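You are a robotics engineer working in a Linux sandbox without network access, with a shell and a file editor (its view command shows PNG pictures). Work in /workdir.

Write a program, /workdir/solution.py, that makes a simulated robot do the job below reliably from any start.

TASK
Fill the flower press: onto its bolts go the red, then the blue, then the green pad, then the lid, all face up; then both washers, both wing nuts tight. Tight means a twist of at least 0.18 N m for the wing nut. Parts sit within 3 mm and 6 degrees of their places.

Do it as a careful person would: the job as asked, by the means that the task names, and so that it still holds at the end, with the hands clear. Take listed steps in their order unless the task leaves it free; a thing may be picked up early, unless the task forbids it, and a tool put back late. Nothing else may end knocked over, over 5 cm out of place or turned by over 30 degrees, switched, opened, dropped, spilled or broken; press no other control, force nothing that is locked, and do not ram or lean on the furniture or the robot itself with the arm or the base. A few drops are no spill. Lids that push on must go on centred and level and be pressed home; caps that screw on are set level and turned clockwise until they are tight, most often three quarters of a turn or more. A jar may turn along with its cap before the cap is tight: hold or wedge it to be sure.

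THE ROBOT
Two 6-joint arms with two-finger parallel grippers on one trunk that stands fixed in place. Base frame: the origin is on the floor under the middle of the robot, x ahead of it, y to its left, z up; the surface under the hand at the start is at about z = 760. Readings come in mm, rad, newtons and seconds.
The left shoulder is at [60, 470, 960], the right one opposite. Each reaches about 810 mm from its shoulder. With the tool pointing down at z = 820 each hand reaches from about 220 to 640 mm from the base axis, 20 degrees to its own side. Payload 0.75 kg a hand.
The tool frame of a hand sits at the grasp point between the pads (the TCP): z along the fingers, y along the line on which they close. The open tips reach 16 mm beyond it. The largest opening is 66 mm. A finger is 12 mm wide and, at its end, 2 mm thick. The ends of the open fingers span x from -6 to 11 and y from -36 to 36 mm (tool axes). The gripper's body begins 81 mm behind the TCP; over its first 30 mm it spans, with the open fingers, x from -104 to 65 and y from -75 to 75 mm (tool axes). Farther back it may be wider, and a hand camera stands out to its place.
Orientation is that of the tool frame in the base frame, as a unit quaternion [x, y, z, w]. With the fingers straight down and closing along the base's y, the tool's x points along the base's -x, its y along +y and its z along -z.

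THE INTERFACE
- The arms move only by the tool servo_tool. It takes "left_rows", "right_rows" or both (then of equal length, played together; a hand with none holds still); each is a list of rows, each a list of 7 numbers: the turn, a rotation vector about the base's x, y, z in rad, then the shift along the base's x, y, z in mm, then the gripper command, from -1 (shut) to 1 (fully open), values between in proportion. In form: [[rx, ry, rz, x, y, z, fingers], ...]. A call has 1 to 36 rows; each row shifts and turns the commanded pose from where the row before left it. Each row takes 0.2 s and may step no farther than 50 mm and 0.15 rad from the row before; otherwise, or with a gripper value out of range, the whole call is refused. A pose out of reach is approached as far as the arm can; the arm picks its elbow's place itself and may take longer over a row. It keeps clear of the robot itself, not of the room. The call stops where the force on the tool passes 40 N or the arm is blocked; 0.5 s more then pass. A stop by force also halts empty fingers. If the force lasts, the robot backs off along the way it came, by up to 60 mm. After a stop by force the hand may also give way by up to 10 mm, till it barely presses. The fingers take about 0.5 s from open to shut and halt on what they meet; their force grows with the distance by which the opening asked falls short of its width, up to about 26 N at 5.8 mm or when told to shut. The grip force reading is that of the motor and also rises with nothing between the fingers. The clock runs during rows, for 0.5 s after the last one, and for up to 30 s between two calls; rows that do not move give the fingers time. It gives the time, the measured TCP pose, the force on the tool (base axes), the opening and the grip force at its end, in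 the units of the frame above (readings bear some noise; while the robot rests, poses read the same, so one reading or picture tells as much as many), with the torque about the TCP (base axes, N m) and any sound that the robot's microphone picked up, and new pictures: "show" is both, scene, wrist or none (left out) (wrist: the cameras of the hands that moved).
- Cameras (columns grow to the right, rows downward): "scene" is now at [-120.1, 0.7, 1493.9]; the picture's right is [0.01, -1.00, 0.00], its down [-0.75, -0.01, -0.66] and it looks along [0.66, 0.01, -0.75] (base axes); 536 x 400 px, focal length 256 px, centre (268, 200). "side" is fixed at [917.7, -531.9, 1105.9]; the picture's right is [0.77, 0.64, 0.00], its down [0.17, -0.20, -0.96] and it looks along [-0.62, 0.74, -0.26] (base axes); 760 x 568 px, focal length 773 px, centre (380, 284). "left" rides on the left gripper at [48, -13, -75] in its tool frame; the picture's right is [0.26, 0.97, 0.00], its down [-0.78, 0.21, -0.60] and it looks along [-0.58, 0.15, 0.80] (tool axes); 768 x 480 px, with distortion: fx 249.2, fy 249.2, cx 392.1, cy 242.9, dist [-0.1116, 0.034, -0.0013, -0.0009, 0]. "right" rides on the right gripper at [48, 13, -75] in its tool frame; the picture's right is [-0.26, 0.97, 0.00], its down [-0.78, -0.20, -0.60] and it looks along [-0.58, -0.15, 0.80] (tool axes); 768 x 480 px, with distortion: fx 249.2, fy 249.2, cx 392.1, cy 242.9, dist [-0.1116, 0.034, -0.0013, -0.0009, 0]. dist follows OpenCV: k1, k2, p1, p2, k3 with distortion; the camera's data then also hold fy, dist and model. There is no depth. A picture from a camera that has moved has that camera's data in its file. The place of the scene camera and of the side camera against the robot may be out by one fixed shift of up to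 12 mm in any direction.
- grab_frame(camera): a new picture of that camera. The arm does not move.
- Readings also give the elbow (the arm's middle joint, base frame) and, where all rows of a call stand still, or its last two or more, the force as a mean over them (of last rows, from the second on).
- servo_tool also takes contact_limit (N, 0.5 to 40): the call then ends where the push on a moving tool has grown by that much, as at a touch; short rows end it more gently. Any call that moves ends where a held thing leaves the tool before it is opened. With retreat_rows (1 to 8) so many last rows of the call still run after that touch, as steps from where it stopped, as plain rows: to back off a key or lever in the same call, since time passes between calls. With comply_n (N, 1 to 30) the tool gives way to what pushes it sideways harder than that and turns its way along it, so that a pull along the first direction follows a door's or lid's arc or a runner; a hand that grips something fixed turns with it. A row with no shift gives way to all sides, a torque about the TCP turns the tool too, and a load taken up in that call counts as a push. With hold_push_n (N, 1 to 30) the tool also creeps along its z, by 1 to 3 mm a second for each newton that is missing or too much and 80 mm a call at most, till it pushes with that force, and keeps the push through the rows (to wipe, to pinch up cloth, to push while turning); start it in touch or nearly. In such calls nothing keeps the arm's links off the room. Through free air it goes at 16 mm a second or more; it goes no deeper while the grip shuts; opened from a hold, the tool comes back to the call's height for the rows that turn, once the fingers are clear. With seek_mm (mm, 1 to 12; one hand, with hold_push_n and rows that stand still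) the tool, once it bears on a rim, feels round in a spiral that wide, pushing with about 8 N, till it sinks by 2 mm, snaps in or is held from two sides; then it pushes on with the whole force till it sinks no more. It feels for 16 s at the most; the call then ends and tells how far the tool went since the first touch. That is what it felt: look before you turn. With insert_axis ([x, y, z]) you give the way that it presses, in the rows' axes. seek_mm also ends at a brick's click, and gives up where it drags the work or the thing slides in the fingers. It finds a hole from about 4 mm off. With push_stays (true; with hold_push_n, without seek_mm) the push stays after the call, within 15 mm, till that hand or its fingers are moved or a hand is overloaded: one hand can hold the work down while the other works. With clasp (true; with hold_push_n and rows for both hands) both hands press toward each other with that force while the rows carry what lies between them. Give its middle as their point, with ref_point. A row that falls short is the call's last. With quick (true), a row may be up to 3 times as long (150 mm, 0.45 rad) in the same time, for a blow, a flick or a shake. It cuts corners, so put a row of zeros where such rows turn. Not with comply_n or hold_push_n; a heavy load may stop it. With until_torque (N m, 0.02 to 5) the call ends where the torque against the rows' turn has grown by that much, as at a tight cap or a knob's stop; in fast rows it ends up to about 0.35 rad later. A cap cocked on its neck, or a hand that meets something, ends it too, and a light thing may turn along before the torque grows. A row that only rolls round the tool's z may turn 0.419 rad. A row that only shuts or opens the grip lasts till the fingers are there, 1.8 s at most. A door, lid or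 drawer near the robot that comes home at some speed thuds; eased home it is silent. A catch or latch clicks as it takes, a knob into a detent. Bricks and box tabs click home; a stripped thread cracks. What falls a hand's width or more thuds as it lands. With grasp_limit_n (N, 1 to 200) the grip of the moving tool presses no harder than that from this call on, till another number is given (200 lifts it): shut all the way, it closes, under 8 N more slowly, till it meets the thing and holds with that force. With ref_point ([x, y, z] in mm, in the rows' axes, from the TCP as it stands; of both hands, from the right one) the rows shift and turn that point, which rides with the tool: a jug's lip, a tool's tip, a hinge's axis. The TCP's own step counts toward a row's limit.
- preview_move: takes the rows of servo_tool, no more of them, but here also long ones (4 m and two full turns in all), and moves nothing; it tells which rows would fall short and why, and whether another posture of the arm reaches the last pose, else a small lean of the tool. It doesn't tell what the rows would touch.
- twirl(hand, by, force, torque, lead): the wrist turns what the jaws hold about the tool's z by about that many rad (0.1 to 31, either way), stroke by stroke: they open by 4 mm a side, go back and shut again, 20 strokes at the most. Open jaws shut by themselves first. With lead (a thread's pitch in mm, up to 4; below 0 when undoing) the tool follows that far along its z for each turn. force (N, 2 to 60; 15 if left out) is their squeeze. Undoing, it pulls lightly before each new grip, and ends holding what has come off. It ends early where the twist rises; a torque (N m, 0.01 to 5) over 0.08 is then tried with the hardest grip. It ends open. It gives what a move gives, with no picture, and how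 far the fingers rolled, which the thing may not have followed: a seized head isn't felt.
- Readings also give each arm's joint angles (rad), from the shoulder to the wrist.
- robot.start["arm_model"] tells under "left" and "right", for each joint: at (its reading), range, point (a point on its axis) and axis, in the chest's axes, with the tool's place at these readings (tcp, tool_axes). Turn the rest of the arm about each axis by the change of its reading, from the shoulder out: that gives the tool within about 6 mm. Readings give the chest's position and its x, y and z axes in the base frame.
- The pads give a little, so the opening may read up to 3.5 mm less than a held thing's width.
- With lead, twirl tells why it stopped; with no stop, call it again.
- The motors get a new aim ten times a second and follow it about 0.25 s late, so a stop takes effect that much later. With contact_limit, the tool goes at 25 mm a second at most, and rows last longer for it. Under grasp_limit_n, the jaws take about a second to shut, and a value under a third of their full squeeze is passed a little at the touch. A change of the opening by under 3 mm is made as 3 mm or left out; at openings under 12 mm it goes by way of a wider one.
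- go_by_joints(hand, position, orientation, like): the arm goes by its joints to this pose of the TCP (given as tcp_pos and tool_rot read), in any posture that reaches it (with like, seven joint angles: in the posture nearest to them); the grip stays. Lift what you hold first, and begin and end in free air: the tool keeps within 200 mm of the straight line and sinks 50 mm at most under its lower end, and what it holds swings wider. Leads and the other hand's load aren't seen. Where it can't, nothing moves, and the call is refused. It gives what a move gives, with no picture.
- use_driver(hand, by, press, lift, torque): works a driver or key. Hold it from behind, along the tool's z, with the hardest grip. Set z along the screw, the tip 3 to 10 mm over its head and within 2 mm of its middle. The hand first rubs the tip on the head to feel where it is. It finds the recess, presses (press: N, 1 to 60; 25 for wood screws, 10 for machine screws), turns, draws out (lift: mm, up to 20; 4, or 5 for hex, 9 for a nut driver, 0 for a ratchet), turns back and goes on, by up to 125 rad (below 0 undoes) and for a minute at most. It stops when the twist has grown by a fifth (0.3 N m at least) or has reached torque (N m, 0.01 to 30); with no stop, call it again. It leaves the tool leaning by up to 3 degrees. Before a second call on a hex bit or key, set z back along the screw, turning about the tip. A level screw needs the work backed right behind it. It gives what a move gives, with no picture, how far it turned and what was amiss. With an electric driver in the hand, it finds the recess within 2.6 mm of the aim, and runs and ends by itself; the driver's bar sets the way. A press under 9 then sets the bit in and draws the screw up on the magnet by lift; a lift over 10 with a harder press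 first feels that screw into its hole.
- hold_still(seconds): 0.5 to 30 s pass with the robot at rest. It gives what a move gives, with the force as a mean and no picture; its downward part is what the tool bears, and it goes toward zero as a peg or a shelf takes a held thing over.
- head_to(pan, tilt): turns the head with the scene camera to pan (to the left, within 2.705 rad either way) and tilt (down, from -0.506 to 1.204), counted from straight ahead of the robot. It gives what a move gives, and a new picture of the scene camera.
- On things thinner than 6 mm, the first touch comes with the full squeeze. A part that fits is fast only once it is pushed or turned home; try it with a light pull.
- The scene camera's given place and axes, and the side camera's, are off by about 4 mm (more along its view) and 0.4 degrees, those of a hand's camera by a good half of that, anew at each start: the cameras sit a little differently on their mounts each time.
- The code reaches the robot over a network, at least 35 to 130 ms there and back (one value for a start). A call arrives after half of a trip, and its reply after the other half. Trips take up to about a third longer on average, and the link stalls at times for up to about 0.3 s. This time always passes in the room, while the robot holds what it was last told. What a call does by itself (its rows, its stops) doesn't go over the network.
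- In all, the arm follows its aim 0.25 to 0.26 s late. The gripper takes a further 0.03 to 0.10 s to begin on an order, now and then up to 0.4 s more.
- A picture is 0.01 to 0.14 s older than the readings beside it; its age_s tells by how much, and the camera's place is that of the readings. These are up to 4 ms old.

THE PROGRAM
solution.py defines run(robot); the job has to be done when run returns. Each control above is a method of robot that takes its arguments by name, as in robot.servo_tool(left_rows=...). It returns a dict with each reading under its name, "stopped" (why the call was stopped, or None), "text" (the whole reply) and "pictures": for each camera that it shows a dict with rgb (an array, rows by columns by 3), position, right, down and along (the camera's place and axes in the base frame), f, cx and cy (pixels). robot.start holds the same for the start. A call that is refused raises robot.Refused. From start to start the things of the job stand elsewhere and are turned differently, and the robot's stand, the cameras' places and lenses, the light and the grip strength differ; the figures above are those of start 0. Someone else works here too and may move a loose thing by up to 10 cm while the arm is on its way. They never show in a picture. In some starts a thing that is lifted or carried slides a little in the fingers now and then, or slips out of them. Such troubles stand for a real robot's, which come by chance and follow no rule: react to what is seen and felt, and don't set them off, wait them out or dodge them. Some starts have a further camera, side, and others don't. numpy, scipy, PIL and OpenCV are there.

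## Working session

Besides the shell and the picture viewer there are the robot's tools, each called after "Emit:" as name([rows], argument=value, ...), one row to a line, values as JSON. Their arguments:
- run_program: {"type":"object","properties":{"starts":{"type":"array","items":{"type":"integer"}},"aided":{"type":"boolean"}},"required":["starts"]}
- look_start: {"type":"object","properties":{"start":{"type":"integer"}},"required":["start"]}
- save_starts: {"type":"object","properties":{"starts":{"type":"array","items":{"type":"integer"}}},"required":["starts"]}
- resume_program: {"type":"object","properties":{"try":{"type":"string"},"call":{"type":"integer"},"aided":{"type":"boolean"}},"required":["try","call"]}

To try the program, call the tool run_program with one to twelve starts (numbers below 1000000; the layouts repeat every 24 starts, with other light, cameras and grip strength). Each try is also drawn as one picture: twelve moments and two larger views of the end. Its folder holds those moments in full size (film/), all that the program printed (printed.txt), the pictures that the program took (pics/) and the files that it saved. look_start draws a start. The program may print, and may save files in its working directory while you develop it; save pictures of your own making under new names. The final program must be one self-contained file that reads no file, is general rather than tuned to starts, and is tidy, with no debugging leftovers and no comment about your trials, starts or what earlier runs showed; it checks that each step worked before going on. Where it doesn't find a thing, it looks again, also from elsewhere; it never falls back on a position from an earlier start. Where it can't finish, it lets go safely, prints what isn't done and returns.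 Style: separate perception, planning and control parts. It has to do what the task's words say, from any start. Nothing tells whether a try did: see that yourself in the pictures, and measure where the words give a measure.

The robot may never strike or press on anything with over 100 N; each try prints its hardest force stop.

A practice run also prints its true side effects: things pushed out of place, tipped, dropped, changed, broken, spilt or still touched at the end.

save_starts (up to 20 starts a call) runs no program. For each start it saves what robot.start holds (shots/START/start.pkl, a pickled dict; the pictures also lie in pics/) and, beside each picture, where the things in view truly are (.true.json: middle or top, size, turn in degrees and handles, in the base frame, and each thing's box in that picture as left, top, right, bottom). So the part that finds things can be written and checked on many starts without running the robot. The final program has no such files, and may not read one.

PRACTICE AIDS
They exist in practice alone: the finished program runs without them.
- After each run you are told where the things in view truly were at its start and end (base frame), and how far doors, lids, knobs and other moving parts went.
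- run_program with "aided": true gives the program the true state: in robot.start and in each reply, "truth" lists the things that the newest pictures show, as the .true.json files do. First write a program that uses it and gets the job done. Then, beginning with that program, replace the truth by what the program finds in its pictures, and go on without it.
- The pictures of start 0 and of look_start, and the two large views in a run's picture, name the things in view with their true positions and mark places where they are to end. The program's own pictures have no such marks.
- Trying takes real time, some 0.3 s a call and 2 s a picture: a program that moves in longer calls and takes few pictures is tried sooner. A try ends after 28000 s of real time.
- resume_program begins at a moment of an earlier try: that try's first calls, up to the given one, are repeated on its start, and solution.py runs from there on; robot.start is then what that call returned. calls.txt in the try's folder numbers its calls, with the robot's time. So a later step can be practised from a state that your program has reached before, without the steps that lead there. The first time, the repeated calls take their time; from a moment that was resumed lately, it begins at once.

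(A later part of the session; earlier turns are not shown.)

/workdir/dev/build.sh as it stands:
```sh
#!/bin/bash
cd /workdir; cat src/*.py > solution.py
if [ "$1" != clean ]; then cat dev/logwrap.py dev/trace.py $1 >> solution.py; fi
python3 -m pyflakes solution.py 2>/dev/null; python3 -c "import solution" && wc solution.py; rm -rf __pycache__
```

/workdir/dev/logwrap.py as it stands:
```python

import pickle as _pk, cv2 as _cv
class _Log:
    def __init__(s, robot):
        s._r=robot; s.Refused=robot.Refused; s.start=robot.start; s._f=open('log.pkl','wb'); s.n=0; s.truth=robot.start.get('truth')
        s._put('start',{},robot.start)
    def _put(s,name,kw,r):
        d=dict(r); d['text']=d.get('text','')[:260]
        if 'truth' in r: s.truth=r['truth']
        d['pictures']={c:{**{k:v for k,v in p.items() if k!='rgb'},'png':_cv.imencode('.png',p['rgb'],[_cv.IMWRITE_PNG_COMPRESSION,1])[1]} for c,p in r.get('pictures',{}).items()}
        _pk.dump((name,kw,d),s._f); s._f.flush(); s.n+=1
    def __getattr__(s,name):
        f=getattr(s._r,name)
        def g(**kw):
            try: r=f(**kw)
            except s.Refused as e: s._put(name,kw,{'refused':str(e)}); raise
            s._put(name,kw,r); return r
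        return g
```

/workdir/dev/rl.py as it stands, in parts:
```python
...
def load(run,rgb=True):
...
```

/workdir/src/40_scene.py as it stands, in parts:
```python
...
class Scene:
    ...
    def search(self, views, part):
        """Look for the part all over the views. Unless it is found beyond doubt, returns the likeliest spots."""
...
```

Emit:
run_program(starts=[120,121,122,123,124,125,126,127,128,129,130,131])

```text
start 120: the program ran to its end; ended at 2219 s after 1154 calls; force stops 0; side effects: none; picture: runs/038_start120/film.png
truly, at the start (base frame, mm): flower press base middle [499.0, 78.0, 794.0], turned -88.0 degrees; poppy pad middle [334.0, -28.0, 777.0], turned -92.0 degrees; cornflower pad middle [419.0, 183.0, 777.0], turned -92.0 degrees; blotter pad middle [341.0, 186.0, 777.0], turned -92.0 degrees; flower press lid middle [412.0, -31.0, 779.0], turned -92.0 degrees; thick washer middle [511.0, 203.0, 763.0], turned 162.0 degrees; thick washer middle [487.0, -74.0, 763.0], turned 23.0 degrees; wing nut middle [626.0, 215.0, 766.0], turned 102.0 degrees; wing nut middle [445.0, -202.0, 766.0], turned 110.0 degrees; drying board middle [377.0, 77.0, 766.0], turned -92.0 degrees; sketchbook cover middle [749.0, -290.0, 762.0], turned to 180.0 degrees (shut 0.0, open 180.0)
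truly, at the end (base frame, mm): flower press base middle [500.0, 75.0, 794.0], turned -90.0 degrees; poppy pad middle [500.0, 74.0, 778.0], turned -90.0 degrees; cornflower pad middle [500.0, 74.0, 787.0], turned 90.0 degrees; blotter pad middle [500.0, 76.0, 796.0], turned 90.0 degrees; flower press lid middle [499.0, 76.0, 807.0], turned -90.0 degrees; thick washer middle [500.0, 149.0, 816.0], turned -158.0 degrees; thick washer middle [500.0, 1.0, 816.0], turned 52.0 degrees; wing nut middle [500.0, 149.0, 829.0], turned -50.0 degrees; wing nut middle [501.0, 1.0, 829.0], turned -154.0 degrees; round brush middle [614.0, -525.0, 775.0], turned 90.0 degrees; drying board middle [377.0, 77.0, 766.0], turned -92.0 degrees
truly, parts that move: sketchbook cover turns from 0 (shut) to 180 (open) degrees: 180 at the start, 180 to 180 on the way, 180 at the end; painted page turns from 0 (shut) to 180 (open) degrees: -0 at the start, -0 to -0 on the way, -0 at the end
Setback in 'put the right washer on': the washer won't go over the bolt
The press is filled and both wing nuts are tight.

start 121: the program ran to its end; ended at 1599 s after 817 calls; force stops 0; side effects: none; picture: runs/038_start121/film.png
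truly, at the start (base frame, mm): flower press base middle [460.0, 101.0, 794.0], turned -90.0 degrees; poppy pad middle [293.0, -7.0, 777.0], turned -93.0 degrees; cornflower pad middle [383.0, 202.0, 777.0], turned -93.0 degrees; blotter pad middle [305.0, 207.0, 777.0], turned -93.0 degrees; flower press lid middle [370.0, -90.0, 777.0], turned -81.0 degrees; thick washer middle [479.0, 252.0, 763.0], turned -89.0 degrees; thick washer middle [453.0, -56.0, 763.0], turned -116.0 degrees; wing nut middle [488.0, 269.0, 766.0], turned 159.0 degrees; wing nut middle [465.0, -110.0, 766.0], turned -2.0 degrees; drying board middle [338.0, 98.0, 766.0], turned -93.0 degrees
truly, at the end (base frame, mm): flower press base middle [461.0, 101.0, 794.0], turned -92.0 degrees; poppy pad middle [460.0, 100.0, 778.0], turned -92.0 degrees; cornflower pad middle [460.0, 100.0, 787.0], turned 89.0 degrees; blotter pad middle [460.0, 100.0, 796.0], turned 88.0 degrees; flower press lid middle [460.0, 100.0, 807.0], turned -92.0 degrees; thick washer middle [463.0, 174.0, 816.0], turned -167.0 degrees; thick washer middle [458.0, 27.0, 816.0], turned -70.0 degrees; wing nut middle [463.0, 175.0, 829.0], turned -50.0 degrees; wing nut middle [458.0, 27.0, 829.0], turned 31.0 degrees; round brush middle [564.0, -475.0, 775.0], turned 90.0 degrees; drying board middle [338.0, 98.0, 766.0], turned -93.0 degrees
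truly, parts that move: sketchbook cover turns from 0 (shut) to 180 (open) degrees: 180 at the start, 180 to 180 on the way, 180 at the end; painted page turns from 0 (shut) to 180 (open) degrees: -0 at the start, -0 to -0 on the way, -0 at the end
The press is filled and both wing nuts are tight.

start 122: the program ran to its end; ended at 1879 s after 951 calls; force stops 0; side effects: none; picture: runs/038_start122/film.png
truly, at the start (base frame, mm): flower press base middle [492.0, 62.0, 794.0], turned -90.0 degrees; poppy pad middle [338.0, -45.0, 777.0], turned -90.0 degrees; cornflower pad middle [416.0, 169.0, 777.0], turned -90.0 degrees; blotter pad middle [338.0, 169.0, 777.0], turned -90.0 degrees; flower press lid middle [496.0, -210.0, 766.0], turned -84.0 degrees; thick washer middle [521.0, 202.0, 763.0], turned -75.0 degrees; thick washer middle [426.0, -203.0, 763.0], turned 66.0 degrees; wing nut middle [666.0, 52.0, 766.0], turned -43.0 degrees; wing nut middle [516.0, -56.0, 766.0], turned -30.0 degrees; drying board middle [377.0, 62.0, 766.0], turned -90.0 degrees
truly, at the end (base frame, mm): flower press base middle [494.0, 60.0, 794.0], turned -90.0 degrees; poppy pad middle [494.0, 59.0, 778.0], turned -90.0 degrees; cornflower pad middle [494.0, 59.0, 787.0], turned 90.0 degrees; blotter pad middle [495.0, 61.0, 796.0], turned 90.0 degrees; flower press lid middle [495.0, 61.0, 807.0], turned -90.0 degrees; thick washer middle [495.0, 134.0, 816.0], turned -90.0 degrees; thick washer middle [494.0, -14.0, 816.0], turned -85.0 degrees; wing nut middle [494.0, 134.0, 829.0], turned -54.0 degrees; wing nut middle [494.0, -14.0, 829.0], turned -175.0 degrees; round brush middle [614.0, -525.0, 775.0], turned 90.0 degrees
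truly, parts that move: sketchbook cover turns from 0 (shut) to 180 (open) degrees: 180 at the start, 180 to 180 on the way, 180 at the end; painted page turns from 0 (shut) to 180 (open) degrees: -0 at the start, -0 to -0 on the way, -0 at the end; craft dryer switch slides from 0 (shut) to 12 (open) mm: 0 at the start, 0 to 0 on the way, 0 at the end
Setback in 'put the red pad on': the red pad sticks on the bolts
Setback in 'stand the wing nuts up': the left hand is held up
The press is filled and both wing nuts are tight.

start 123: the program ran to its end; ended at 1790 s after 913 calls; force stops 0; side effects: none; picture: runs/038_start123/film.png
truly, at the start (base frame, mm): flower press base middle [442.0, 112.0, 794.0], turned -90.0 degrees; poppy pad middle [285.0, 7.0, 777.0], turned -91.0 degrees; cornflower pad middle [368.0, 219.0, 777.0], turned -91.0 degrees; blotter pad middle [290.0, 221.0, 777.0], turned -91.0 degrees; flower press lid middle [440.0, -62.0, 776.0], turned -180.0 degrees; thick washer middle [432.0, -25.0, 763.0], turned -101.0 degrees; wing nut middle [520.0, 60.0, 766.0], turned 85.0 degrees; wing nut middle [444.0, -130.0, 766.0], turned -64.0 degrees; drying board middle [327.0, 113.0, 766.0], turned -91.0 degrees; sketchbook cover middle [699.0, -240.0, 762.0], turned to 180.0 degrees (shut 0.0, open 180.0)
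truly, at the end (base frame, mm): flower press base middle [444.0, 115.0, 794.0], turned -89.0 degrees; poppy pad middle [444.0, 115.0, 778.0], turned -89.0 degrees; cornflower pad middle [443.0, 115.0, 787.0], turned 91.0 degrees; blotter pad middle [443.0, 114.0, 796.0], turned 91.0 degrees; flower press lid middle [444.0, 115.0, 807.0], turned -89.0 degrees; thick washer middle [442.0, 188.0, 816.0], turned 49.0 degrees; wing nut middle [442.0, 189.0, 829.0], turned -38.0 degrees; wing nut middle [445.0, 41.0, 829.0], turned -161.0 degrees; round brush middle [564.0, -475.0, 775.0], turned 90.0 degrees; drying board middle [327.0, 113.0, 766.0], turned -91.0 degrees
truly, parts that move: sketchbook cover turns from 0 (shut) to 180 (open) degrees: 180 at the start, 180 to 180 on the way, 180 at the end; painted page turns from 0 (shut) to 180 (open) degrees: -0 at the start, -0 to -0 on the way, -0 at the end; craft dryer switch slides from 0 (shut) to 12 (open) mm: 0 at the start, 0 to 0 on the way, 0 at the end
The press is filled and both wing nuts are tight.

start 124: the program ran to its end; ended at 1639 s after 842 calls; force stops 0; side effects: none; picture: runs/038_start124/film.png
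truly, at the start (base frame, mm): flower press base middle [471.0, 91.0, 794.0], turned -79.0 degrees; poppy pad middle [286.0, -11.0, 777.0], turned -88.0 degrees; cornflower pad middle [358.0, 205.0, 777.0], turned -88.0 degrees; blotter pad middle [280.0, 203.0, 777.0], turned -88.0 degrees; flower press lid middle [364.0, -9.0, 779.0], turned -88.0 degrees; thick washer middle [445.0, 247.0, 763.0], turned -139.0 degrees; thick washer middle [452.0, -32.0, 763.0], turned -74.0 degrees; wing nut middle [559.0, 171.0, 766.0], turned -142.0 degrees; wing nut middle [462.0, -87.0, 766.0], turned -73.0 degrees; drying board middle [322.0, 97.0, 766.0], turned -88.0 degrees; sketch block middle [775.0, 190.0, 764.0], turned -95.0 degrees
truly, at the end (base frame, mm): flower press base middle [465.0, 94.0, 794.0], turned -80.0 degrees; poppy pad middle [466.0, 93.0, 778.0], turned -80.0 degrees; cornflower pad middle [466.0, 94.0, 787.0], turned 101.0 degrees; blotter pad middle [466.0, 93.0, 796.0], turned 101.0 degrees; flower press lid middle [466.0, 93.0, 807.0], turned -80.0 degrees; thick washer middle [452.0, 166.0, 816.0], turned -147.0 degrees; thick washer middle [479.0, 21.0, 816.0], turned -117.0 degrees; wing nut middle [452.0, 166.0, 829.0], turned -50.0 degrees; wing nut middle [479.0, 21.0, 829.0], turned -127.0 degrees; round brush middle [564.0, -475.0, 775.0], turned 90.0 degrees; drying board middle [322.0, 97.0, 766.0], turned -88.0 degrees
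truly, parts that move: sketchbook cover turns from 0 (shut) to 180 (open) degrees: 180 at the start, 180 to 180 on the way, 180 at the end; craft dryer switch slides from 0 (shut) to 12 (open) mm: 0 at the start, 0 to 0 on the way, 0 at the end; painted page turns from 0 (shut) to 180 (open) degrees: -0 at the start, -0 to -0 on the way, -0 at the end
Setback in 'stand the wing nuts up': the wing nut is no longer where it was
The press is filled and both wing nuts are tight.

start 125: the program ran to its end; ended at 1597 s after 802 calls; force stops 0; side effects: none; picture: runs/038_start125/film.png
truly, at the start (base frame, mm): flower press base middle [522.0, 56.0, 794.0], turned -85.0 degrees; poppy pad middle [329.0, -37.0, 777.0], turned -91.0 degrees; cornflower pad middle [412.0, 175.0, 777.0], turned -91.0 degrees; blotter pad middle [334.0, 177.0, 777.0], turned -91.0 degrees; flower press lid middle [407.0, -39.0, 779.0], turned -91.0 degrees; thick washer middle [523.0, 195.0, 763.0], turned -70.0 degrees; thick washer middle [403.0, -183.0, 763.0], turned -102.0 degrees; wing nut middle [595.0, 251.0, 766.0], turned 141.0 degrees; wing nut middle [497.0, -137.0, 769.0], turned -14.0 degrees; drying board middle [371.0, 69.0, 766.0], turned -91.0 degrees
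truly, at the end (base frame, mm): flower press base middle [522.0, 53.0, 794.0], turned -85.0 degrees; poppy pad middle [522.0, 53.0, 778.0], turned -85.0 degrees; cornflower pad middle [522.0, 53.0, 787.0], turned 95.0 degrees; blotter pad middle [523.0, 52.0, 796.0], turned 95.0 degrees; flower press lid middle [523.0, 53.0, 807.0], turned -85.0 degrees; thick washer middle [515.0, 127.0, 816.0], turned -81.0 degrees; thick washer middle [529.0, -20.0, 816.0], turned -34.0 degrees; wing nut middle [516.0, 127.0, 829.0], turned 128.0 degrees; wing nut middle [528.0, -20.0, 829.0], turned 26.0 degrees; round brush middle [614.0, -525.0, 775.0], turned 90.0 degrees; drying board middle [371.0, 69.0, 766.0], turned -91.0 degrees
truly, parts that move: sketchbook cover turns from 0 (shut) to 180 (open) degrees: 180 at the start, 180 to 180 on the way, 180 at the end; painted page turns from 0 (shut) to 180 (open) degrees: -0 at the start, -0 to -0 on the way, -0 at the end; top art cabinet drawer slides from 0 (shut) to 415 (open) mm: 0 at the start, 0 to 0 on the way, 0 at the end
Setback in 'put the blue pad on': the blue pad is no longer where it was
The press is filled and both wing nuts are tight.

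start 126: the program ran to its end; ended at 1558 s after 814 calls; force stops 0; side effects: none; picture: runs/038_start126/film.png
truly, at the start (base frame, mm): flower press base middle [469.0, 64.0, 794.0], turned -109.0 degrees; poppy pad middle [283.0, -51.0, 777.0], turned -89.0 degrees; cornflower pad middle [358.0, 164.0, 777.0], turned -89.0 degrees; blotter pad middle [280.0, 163.0, 777.0], turned -89.0 degrees; flower press lid middle [361.0, -50.0, 779.0], turned -89.0 degrees; thick washer middle [431.0, 190.0, 763.0], turned 176.0 degrees; thick washer middle [429.0, -99.0, 763.0], turned -88.0 degrees; wing nut middle [475.0, 232.0, 766.0], turned -108.0 degrees; wing nut middle [424.0, -236.0, 766.0], turned 32.0 degrees; drying board middle [320.0, 56.0, 766.0], turned -89.0 degrees
truly, at the end (base frame, mm): flower press base middle [467.0, 65.0, 794.0], turned -109.0 degrees; poppy pad middle [468.0, 66.0, 778.0], turned -109.0 degrees; cornflower pad middle [467.0, 66.0, 787.0], turned 71.0 degrees; blotter pad middle [469.0, 65.0, 796.0], turned 71.0 degrees; flower press lid middle [467.0, 65.0, 807.0], turned -109.0 degrees; thick washer middle [491.0, 135.0, 816.0], turned 170.0 degrees; thick washer middle [443.0, -5.0, 816.0], turned -31.0 degrees; wing nut middle [492.0, 135.0, 829.0], turned -48.0 degrees; wing nut middle [443.0, -5.0, 829.0], turned 54.0 degrees; round brush middle [564.0, -525.0, 775.0], turned 90.0 degrees; drying board middle [320.0, 56.0, 766.0], turned -89.0 degrees
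truly, parts that move: sketchbook cover turns from 0 (shut) to 180 (open) degrees: 180 at the start, 180 to 180 on the way, 180 at the end; painted page turns from 0 (shut) to 180 (open) degrees: -0 at the start, -0 to -0 on the way, -0 at the end
The press is filled and both wing nuts are tight.

start 127: the program ran to its end; ended at 1686 s after 893 calls; force stops 0; side effects: none; picture: runs/038_start127/film.png
truly, at the start (base frame, mm): flower press base middle [518.0, 42.0, 794.0], turned -75.0 degrees; poppy pad middle [338.0, -45.0, 777.0], turned -90.0 degrees; cornflower pad middle [416.0, 169.0, 777.0], turned -90.0 degrees; blotter pad middle [338.0, 169.0, 777.0], turned -90.0 degrees; flower press lid middle [416.0, -45.0, 779.0], turned -90.0 degrees; thick washer middle [488.0, 189.0, 763.0], turned 77.0 degrees; thick washer middle [516.0, -155.0, 763.0], turned -161.0 degrees; wing nut middle [624.0, 199.0, 766.0], turned 67.0 degrees; wing nut middle [408.0, -205.0, 766.0], turned 172.0 degrees; drying board middle [377.0, 62.0, 766.0], turned -90.0 degrees
truly, at the end (base frame, mm): flower press base middle [518.0, 41.0, 794.0], turned -76.0 degrees; poppy pad middle [518.0, 41.0, 778.0], turned -76.0 degrees; cornflower pad middle [517.0, 40.0, 787.0], turned 104.0 degrees; blotter pad middle [518.0, 42.0, 796.0], turned 104.0 degrees; flower press lid middle [517.0, 41.0, 807.0], turned -75.0 degrees; thick washer middle [499.0, 113.0, 816.0], turned 67.0 degrees; thick washer middle [536.0, -30.0, 816.0], turned -114.0 degrees; wing nut middle [500.0, 113.0, 829.0], turned -39.0 degrees; wing nut middle [536.0, -30.0, 829.0], turned 36.0 degrees; round brush middle [614.0, -525.0, 775.0], turned 90.0 degrees
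truly, parts that move: sketchbook cover turns from 0 (shut) to 180 (open) degrees: 180 at the start, 180 to 180 on the way, 180 at the end; painted page turns from 0 (shut) to 180 (open) degrees: -0 at the start, -0 to -0 on the way, -0 at the end; top art cabinet drawer slides from 0 (shut) to 415 (open) mm: 0 at the start, 0 to 0 on the way, 0 at the end
Setback in 'stand the wing nuts up': the wing nut is no longer where it was
Setback in 'stand the wing nuts up': stopped in row 5 (left hand): the held thing left the tool; the commanded pose is now the measured one
Setback in 'slide the press back to its place': the press is no longer where it was
The press is filled and both wing nuts are tight.

start 128: the program ran to its end; ended at 1663 s after 875 calls; force stops 0; side effects: none; picture: runs/038_start128/film.png
truly, at the start (base frame, mm): flower press base middle [497.0, 56.0, 794.0], turned -92.0 degrees; poppy pad middle [335.0, -53.0, 777.0], turned -91.0 degrees; cornflower pad middle [417.0, 160.0, 777.0], turned -91.0 degrees; blotter pad middle [339.0, 161.0, 777.0], turned -91.0 degrees; flower press lid middle [418.0, -188.0, 773.0], turned 94.0 degrees; thick washer middle [493.0, 198.0, 763.0], turned 33.0 degrees; thick washer middle [489.0, -68.0, 763.0], turned -79.0 degrees; wing nut middle [598.0, 65.0, 766.0], turned -53.0 degrees; wing nut middle [521.0, -161.0, 769.0], turned -14.0 degrees; drying board middle [376.0, 54.0, 766.0], turned -91.0 degrees
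truly, at the end (base frame, mm): flower press base middle [494.0, 51.0, 794.0], turned -92.0 degrees; poppy pad middle [494.0, 50.0, 778.0], turned -92.0 degrees; cornflower pad middle [494.0, 51.0, 787.0], turned -92.0 degrees; blotter pad middle [494.0, 52.0, 796.0], turned 88.0 degrees; flower press lid middle [494.0, 52.0, 807.0], turned 88.0 degrees; thick washer middle [496.0, 125.0, 816.0], turned 34.0 degrees; thick washer middle [492.0, -22.0, 816.0], turned -114.0 degrees; wing nut middle [496.0, 125.0, 829.0], turned -30.0 degrees; wing nut middle [491.0, -23.0, 829.0], turned 47.0 degrees; round brush middle [614.0, -525.0, 775.0], turned 90.0 degrees
truly, parts that move: sketchbook cover turns from 0 (shut) to 180 (open) degrees: 180 at the start, 180 to 180 on the way, 180 at the end; painted page turns from 0 (shut) to 180 (open) degrees: -0 at the start, -0 to -0 on the way, -0 at the end
Setback in 'put the lid on': the lid is no longer where it was
The press is filled and both wing nuts are tight.

start 129: the program ran to its end; ended at 1576 s after 810 calls; force stops 0; side effects: none; picture: runs/038_start129/film.png
truly, at the start (base frame, mm): flower press base middle [456.0, 81.0, 794.0], turned 88.0 degrees; poppy pad middle [281.0, 1.0, 777.0], turned -91.0 degrees; cornflower pad middle [363.0, 214.0, 777.0], turned -91.0 degrees; blotter pad middle [285.0, 215.0, 777.0], turned -91.0 degrees; flower press lid middle [359.0, 0.0, 779.0], turned -91.0 degrees; thick washer middle [459.0, 248.0, 763.0], turned 152.0 degrees; thick washer middle [425.0, -47.0, 763.0], turned -117.0 degrees; wing nut middle [519.0, 107.0, 766.0], turned 105.0 degrees; wing nut middle [444.0, -117.0, 766.0], turned 26.0 degrees; drying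 board middle [322.0, 107.0, 766.0], turned -91.0 degrees; sketchbook cover middle [699.0, -240.0, 762.0], turned to 180.0 degrees (shut 0.0, open 180.0); round brush middle [564.0, -475.0, 775.0], turned 90.0 degrees; large paper block middle [755.0, -15.0, 765.0], turned -87.0 degrees
truly, at the end (base frame, mm): flower press base middle [457.0, 74.0, 794.0], turned 89.0 degrees; poppy pad middle [457.0, 75.0, 778.0], turned -91.0 degrees; cornflower pad middle [457.0, 75.0, 787.0], turned 89.0 degrees; blotter pad middle [457.0, 74.0, 796.0], turned 89.0 degrees; flower press lid middle [457.0, 75.0, 807.0], turned -91.0 degrees; thick washer middle [459.0, 148.0, 816.0], turned 136.0 degrees; thick washer middle [456.0, 1.0, 816.0], turned -144.0 degrees; wing nut middle [459.0, 148.0, 829.0], turned -51.0 degrees; wing nut middle [455.0, 0.0, 829.0], turned -25.0 degrees; round brush middle [564.0, -475.0, 775.0], turned 90.0 degrees; drying board middle [322.0, 107.0, 766.0], turned -91.0 degrees
truly, parts that move: sketchbook cover turns from 0 (shut) to 180 (open) degrees: 180 at the start, 180 to 180 on the way, 180 at the end; painted page turns from 0 (shut) to 180 (open) degrees: -0 at the start, -0 to -0 on the way, -0 at the end
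The press is filled and both wing nuts are tight.

start 130: the program ran to its end; ended at 1746 s after 895 calls; force stops 0; side effects: none; picture: runs/038_start130/film.png
truly, at the start (base frame, mm): flower press base middle [511.0, 24.0, 794.0], turned -90.0 degrees; poppy pad middle [341.0, -34.0, 777.0], turned -88.0 degrees; cornflower pad middle [410.0, 183.0, 777.0], turned -88.0 degrees; blotter pad middle [332.0, 180.0, 777.0], turned -88.0 degrees; flower press lid middle [419.0, -31.0, 779.0], turned -88.0 degrees; thick washer middle [524.0, 159.0, 763.0], turned -84.0 degrees; thick washer middle [338.0, -169.0, 763.0], turned -156.0 degrees; wing nut middle [589.0, 252.0, 766.0], turned 108.0 degrees; wing nut middle [484.0, -170.0, 766.0], turned 26.0 degrees; drying board middle [376.0, 75.0, 766.0], turned -88.0 degrees; sketchbook cover middle [749.0, -290.0, 762.0], turned to 180.0 degrees (shut 0.0, open 180.0)
truly, at the end (base frame, mm): flower press base middle [512.0, 20.0, 794.0], turned -89.0 degrees; poppy pad middle [512.0, 19.0, 778.0], turned -89.0 degrees; cornflower pad middle [512.0, 20.0, 787.0], turned 91.0 degrees; blotter pad middle [513.0, 20.0, 796.0], turned 91.0 degrees; flower press lid middle [513.0, 21.0, 807.0], turned -89.0 degrees; thick washer middle [511.0, 94.0, 816.0], turned -97.0 degrees; thick washer middle [514.0, -54.0, 816.0], turned 54.0 degrees; wing nut middle [511.0, 94.0, 829.0], turned -36.0 degrees; wing nut middle [514.0, -54.0, 829.0], turned -145.0 degrees; round brush middle [614.0, -525.0, 775.0], turned 90.0 degrees; drying board middle [376.0, 75.0, 766.0], turned -88.0 degrees
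truly, parts that move: sketchbook cover turns from 0 (shut) to 180 (open) degrees: 180 at the start, 180 to 180 on the way, 180 at the end; painted page turns from 0 (shut) to 180 (open) degrees: -0 at the start, -0 to -0 on the way, -0 at the end; top art cabinet drawer slides from 0 (shut) to 415 (open) mm: 0 at the start, 0 to 0 on the way, 0 at the end
Setback in 'tighten the left wing nut': the fingers missed the nut's hub
The press is filled and both wing nuts are tight.

start 131: the program ran to its end; ended at 1834 s after 949 calls; force stops 0; side effects: none; picture: runs/038_start131/film.png
truly, at the start (base frame, mm): flower press base middle [491.0, 126.0, 794.0], turned -88.0 degrees; poppy pad middle [338.0, 5.0, 777.0], turned -90.0 degrees; cornflower pad middle [416.0, 219.0, 777.0], turned -90.0 degrees; blotter pad middle [338.0, 219.0, 777.0], turned -90.0 degrees; flower press lid middle [416.0, 5.0, 779.0], turned -90.0 degrees; thick washer middle [502.0, 257.0, 763.0], turned -91.0 degrees; thick washer middle [430.0, -197.0, 763.0], turned -153.0 degrees; wing nut middle [593.0, 193.0, 766.0], turned 82.0 degrees; wing nut middle [497.0, -67.0, 766.0], turned -140.0 degrees; drying board middle [377.0, 112.0, 766.0], turned -90.0 degrees
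truly, at the end (base frame, mm): flower press base middle [488.0, 127.0, 794.0], turned -87.0 degrees; poppy pad middle [488.0, 126.0, 778.0], turned -87.0 degrees; cornflower pad middle [488.0, 126.0, 787.0], turned 93.0 degrees; blotter pad middle [489.0, 127.0, 796.0], turned 93.0 degrees; flower press lid middle [488.0, 126.0, 807.0], turned -88.0 degrees; thick washer middle [483.0, 200.0, 816.0], turned -66.0 degrees; thick washer middle [492.0, 53.0, 816.0], turned -34.0 degrees; wing nut middle [484.0, 201.0, 829.0], turned -66.0 degrees; wing nut middle [492.0, 53.0, 829.0], turned 56.0 degrees; drying board middle [377.0, 112.0, 766.0], turned -90.0 degrees; round brush middle [614.0, -475.0, 775.0], turned 90.0 degrees
truly, parts that move: sketchbook cover turns from 0 (shut) to 180 (open) degrees: 180 at the start, 180 to 180 on the way, 180 at the end; painted page turns from 0 (shut) to 180 (open) degrees: -0 at the start, -0 to -0 on the way, -0 at the end
The press is filled and both wing nuts are tight.
```

```bash
cd /workdir && cp solution.py /tmp/solution_038.py && rm -rf /tmp/src_038 && cp -r src /tmp/src_038; ls runs/038_start123 runs/038_start123/film; ls runs/038_start120/pics | head -8; ls runs/038_start120/pics | wc -l; sed -n 300,306p runs/038_start120/calls.txt | cut -c1-400
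```

```text
runs/038_start123:
calls.txt
film
film.png
pics
printed.txt
solution.py

runs/038_start123/film:
00_0s.png
01_45s.png
02_99s.png
03_159s.png
04_286s.png
05_404s.png
06_627s.png
07_871s.png
08_1073s.png
09_1254s.png
10_1547s.png
11_1790s.png
000_left.json
000_left.png
000_right.json
000_right.png
000_scene.json
000_scene.png
000_side.json
000_side.png
348
300 631.2 s servo_tool
301 632.7 s servo_tool
302 633.9 s hold_still
303 634.0 s grab_frame
304 635.7 s servo_tool
305 636.9 s hold_still
306 637.1 s grab_frame
```

View /workdir/runs/038_start123/film.png

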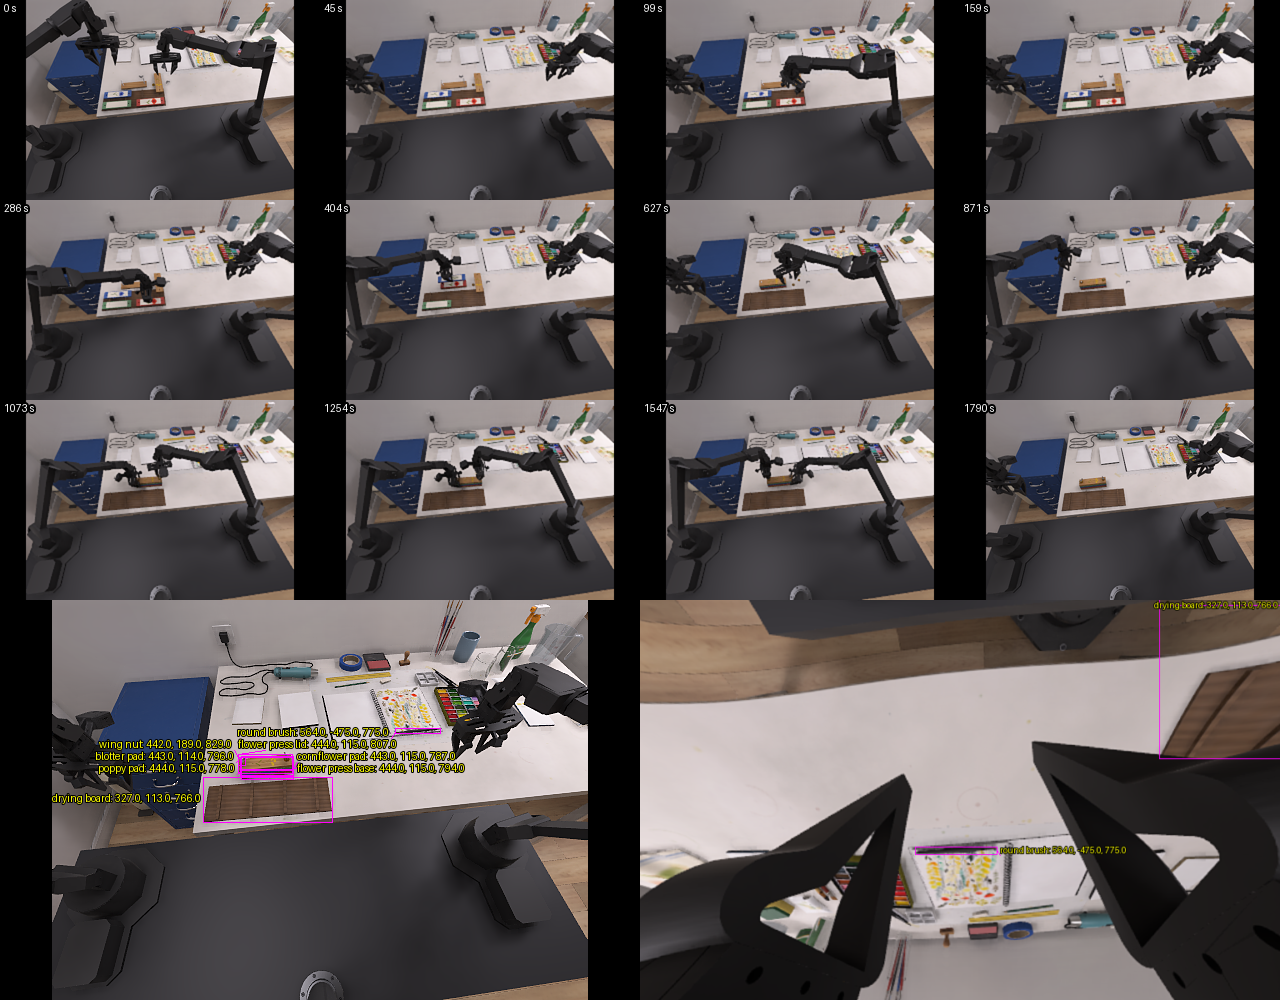

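```bash
cd /workdir && cat > dev/last.py <<'E'
import sys,glob,cv2,numpy as np,re
ims=[]
for r in sorted(glob.glob('runs/%s_start*'%sys.argv[1])):
    fs=sorted(glob.glob(r+'/pics/*.png'),key=lambda f:int(re.search(r'/(\d+)_[a-z]+\.png',f)[1]))
    im=cv2.imread(fs[-1])[0:400,120:660].copy(); cv2.putText(im,r[-3:],(5,25),0,.9,(0,0,255),2); ims.append(cv2.resize(im,(450,333),interpolation=cv2.INTER_AREA))
while len(ims)%4: ims.append(ims[0]*0)
cv2.imwrite('viz/a.png',np.vstack([np.hstack(ims[i:i+4]) for i in range(0,len(ims),4)]))
E
python3 dev/last.py 038; ls runs/038_start120/pics | grep png | sort -n | tr '\n' ' ' | sed 's/.png//g; s/_left/L/g; s/_right/R/g'
```

```text
000L 000R 000_scene 000_side 008L 012L 015L 019L 023L 026L 033R 037R 041R 044R 048R 052R 056R 060R 064R 068R 072R 078L 081L 085L 089L 092L 096L 099L 103L 108R 112R 115R 122L 126L 138L 141L 149L 155L 159L 162L 175L 178L 186L 196L 203L 209L 213L 216L 219L 223L 226L 229L 235L 238L 249L 252L 258L 264L 268L 271L 281L 284L 293L 299L 304L 307L 316L 319L 333L 340L 346R 349R 358R 361R 376R 386R 397R 412R 417R 420R 432R 440R 445R 455R 460R 463R 470R 486R 500R 511R 527R 530R 533R 538R 541R 551R 554R 565R 581R 596R 602R 608R 611R 616R 625R 631R 644R 649R 652R 663R 672R 677R 684L 687L 707L 710L 714L 719L 722L 736L 739L 742L 749R 752R 768R 771R 774R 781L 784L 797R 800R 811R 814R 826R 836R 845R 853R 867R 878R 888R 898R 908R 917R 934R 948R 965R 979L 985R 989R 1002L 1005L 1018L 1021L 1026L 1037L 1045L 1058L 1068L 1079L 1088L 1098L 1107L 1116L 1126L 1139L 1154L 1167L 1186R 1194L 1197L 1210L 1214L 1217L 1220L 
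```

View /workdir/viz/a.png

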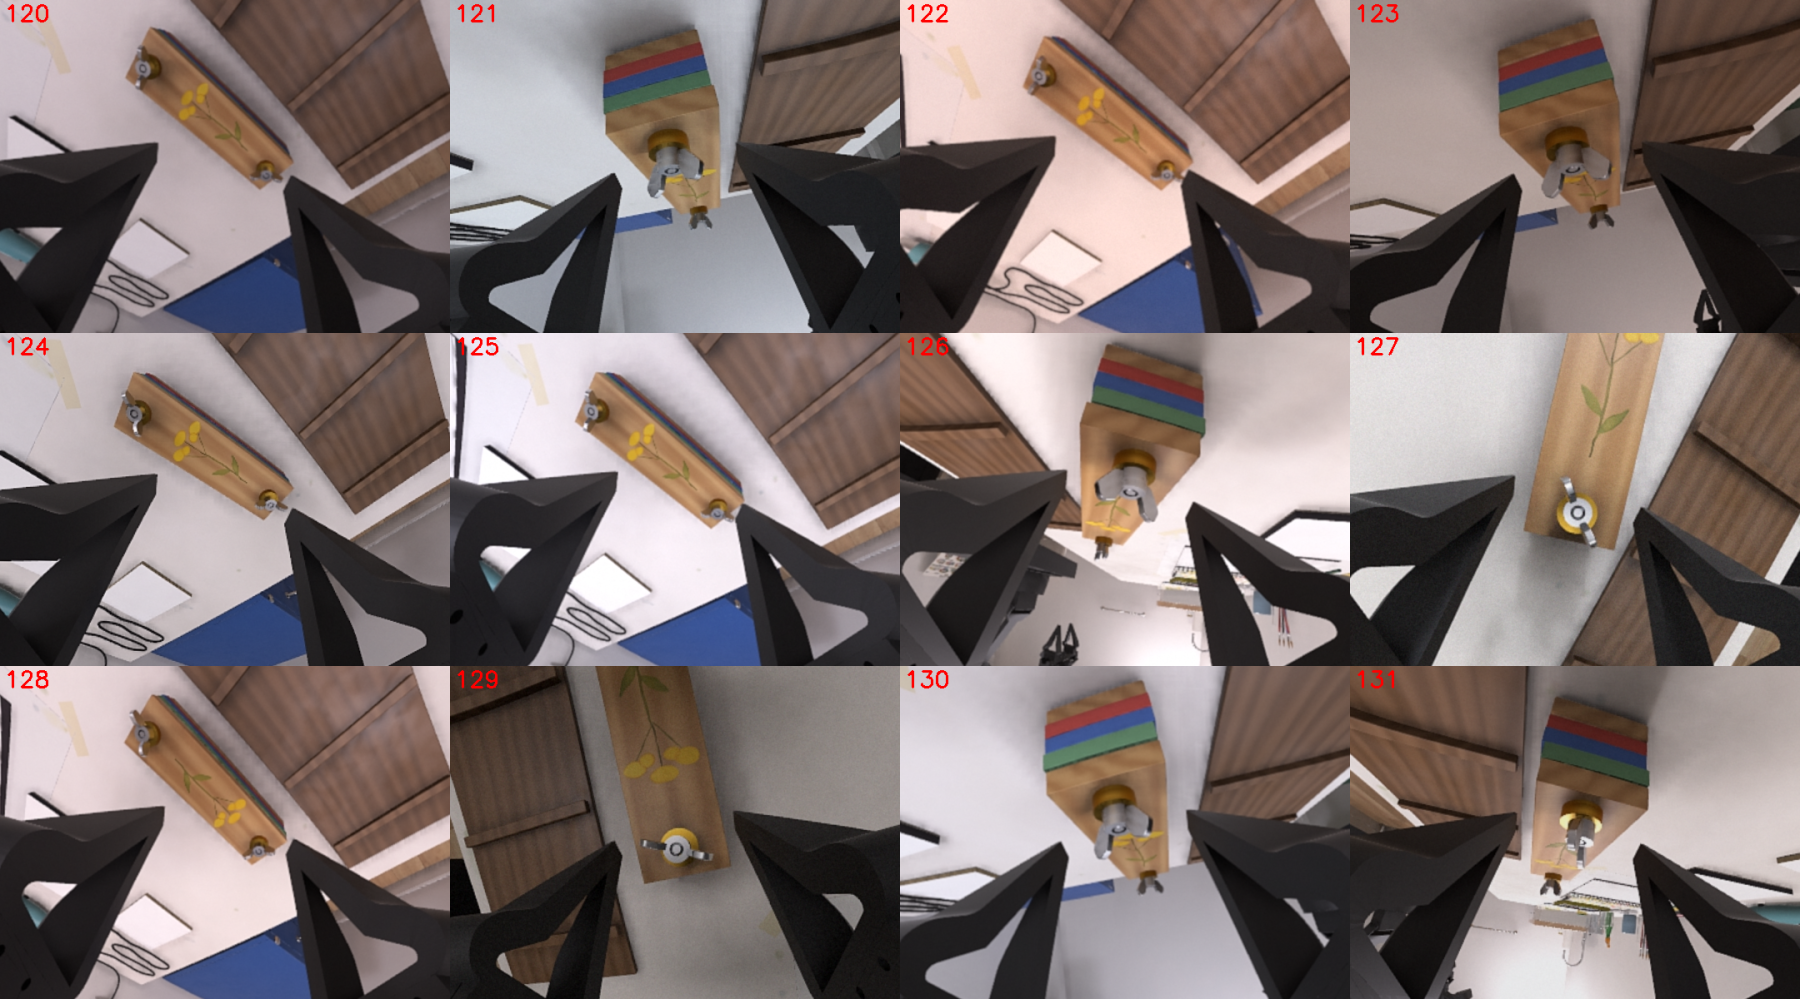

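```bash
cd /workdir && cat > dev/pp.py <<'E'
import sys,glob,cv2,numpy as np,re,json
ims=[]
for n in sys.argv[2:]:
    f=glob.glob('runs/%s/pics/%03d_*.png'%(sys.argv[1],int(n)))[0]; j=json.load(open(f[:-3]+'json'))
    im=cv2.resize(cv2.imread(f)[110:330,270:510],(300,275),interpolation=cv2.INTER_CUBIC); cv2.putText(im,n+' %.0f %.0f %.0f'%tuple(j['position']),(5,18),0,.55,(0,0,255),1); ims.append(im)
while len(ims)%6: ims.append(ims[0]*0)
cv2.imwrite('viz/a.png',np.vstack([np.hstack(ims[i:i+6]) for i in range(0,len(ims),6)]))
E
python3 dev/pp.py 038_start120 358 361 376 386 397 412 417 420 432 440 445 455 460 463 470 486 500 511 551 554 565 581 596 602 608 611 616 625 631 644 649 652 663 672 677
```

```text
(no output)
```

View /workdir/viz/a.png

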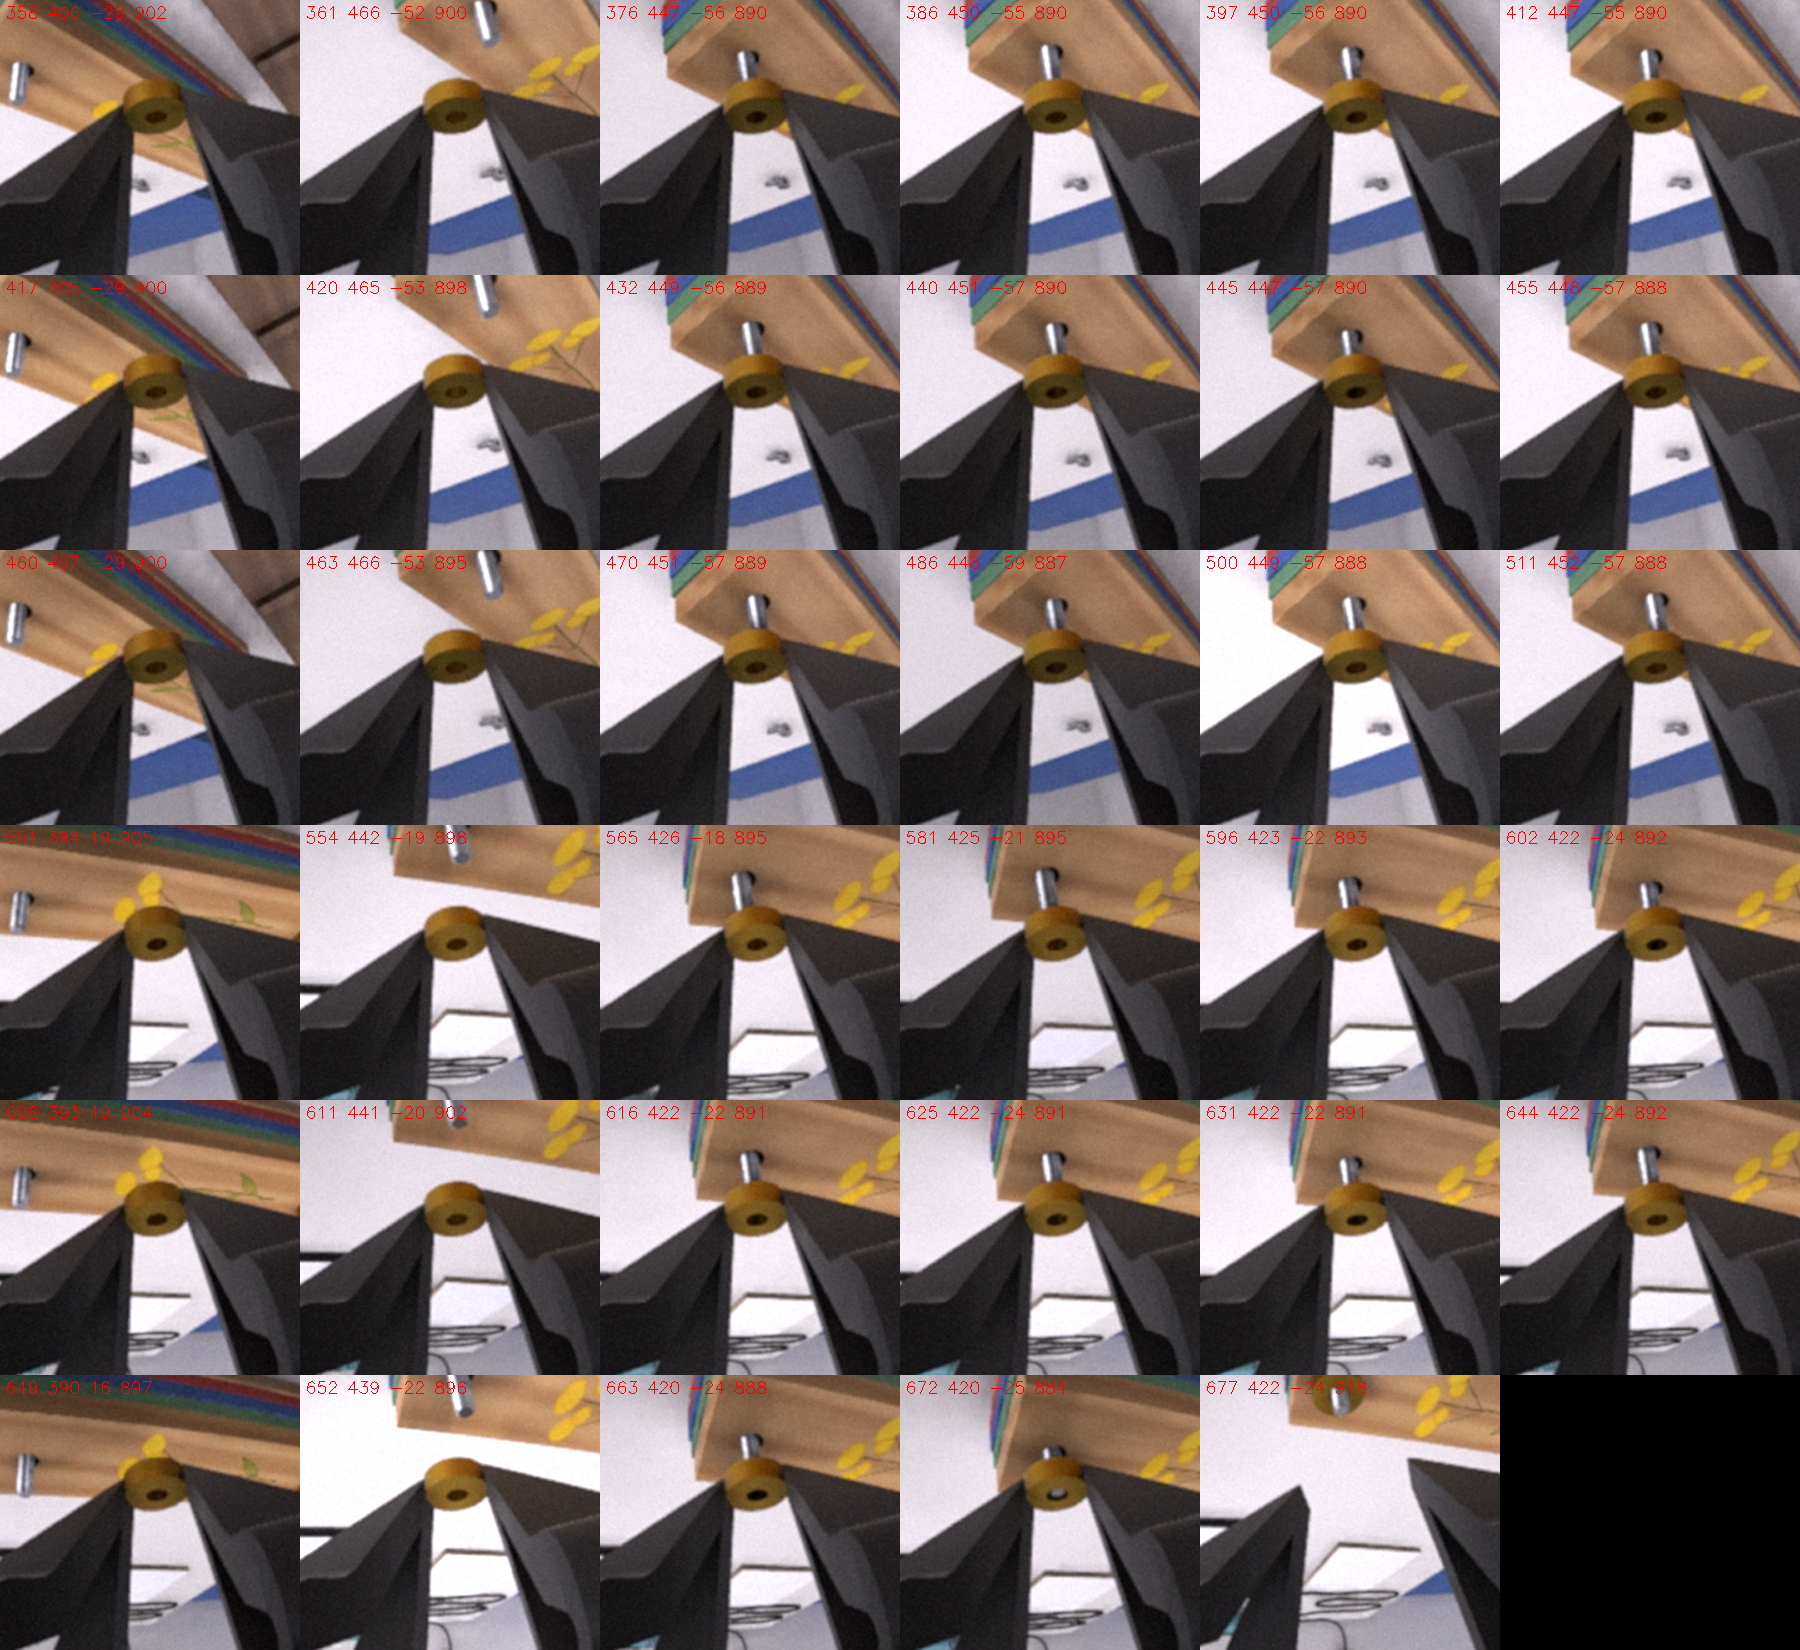

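```bash
cd /workdir && dev/build.sh
```

```text
  2908  17016 145868 solution.py
```

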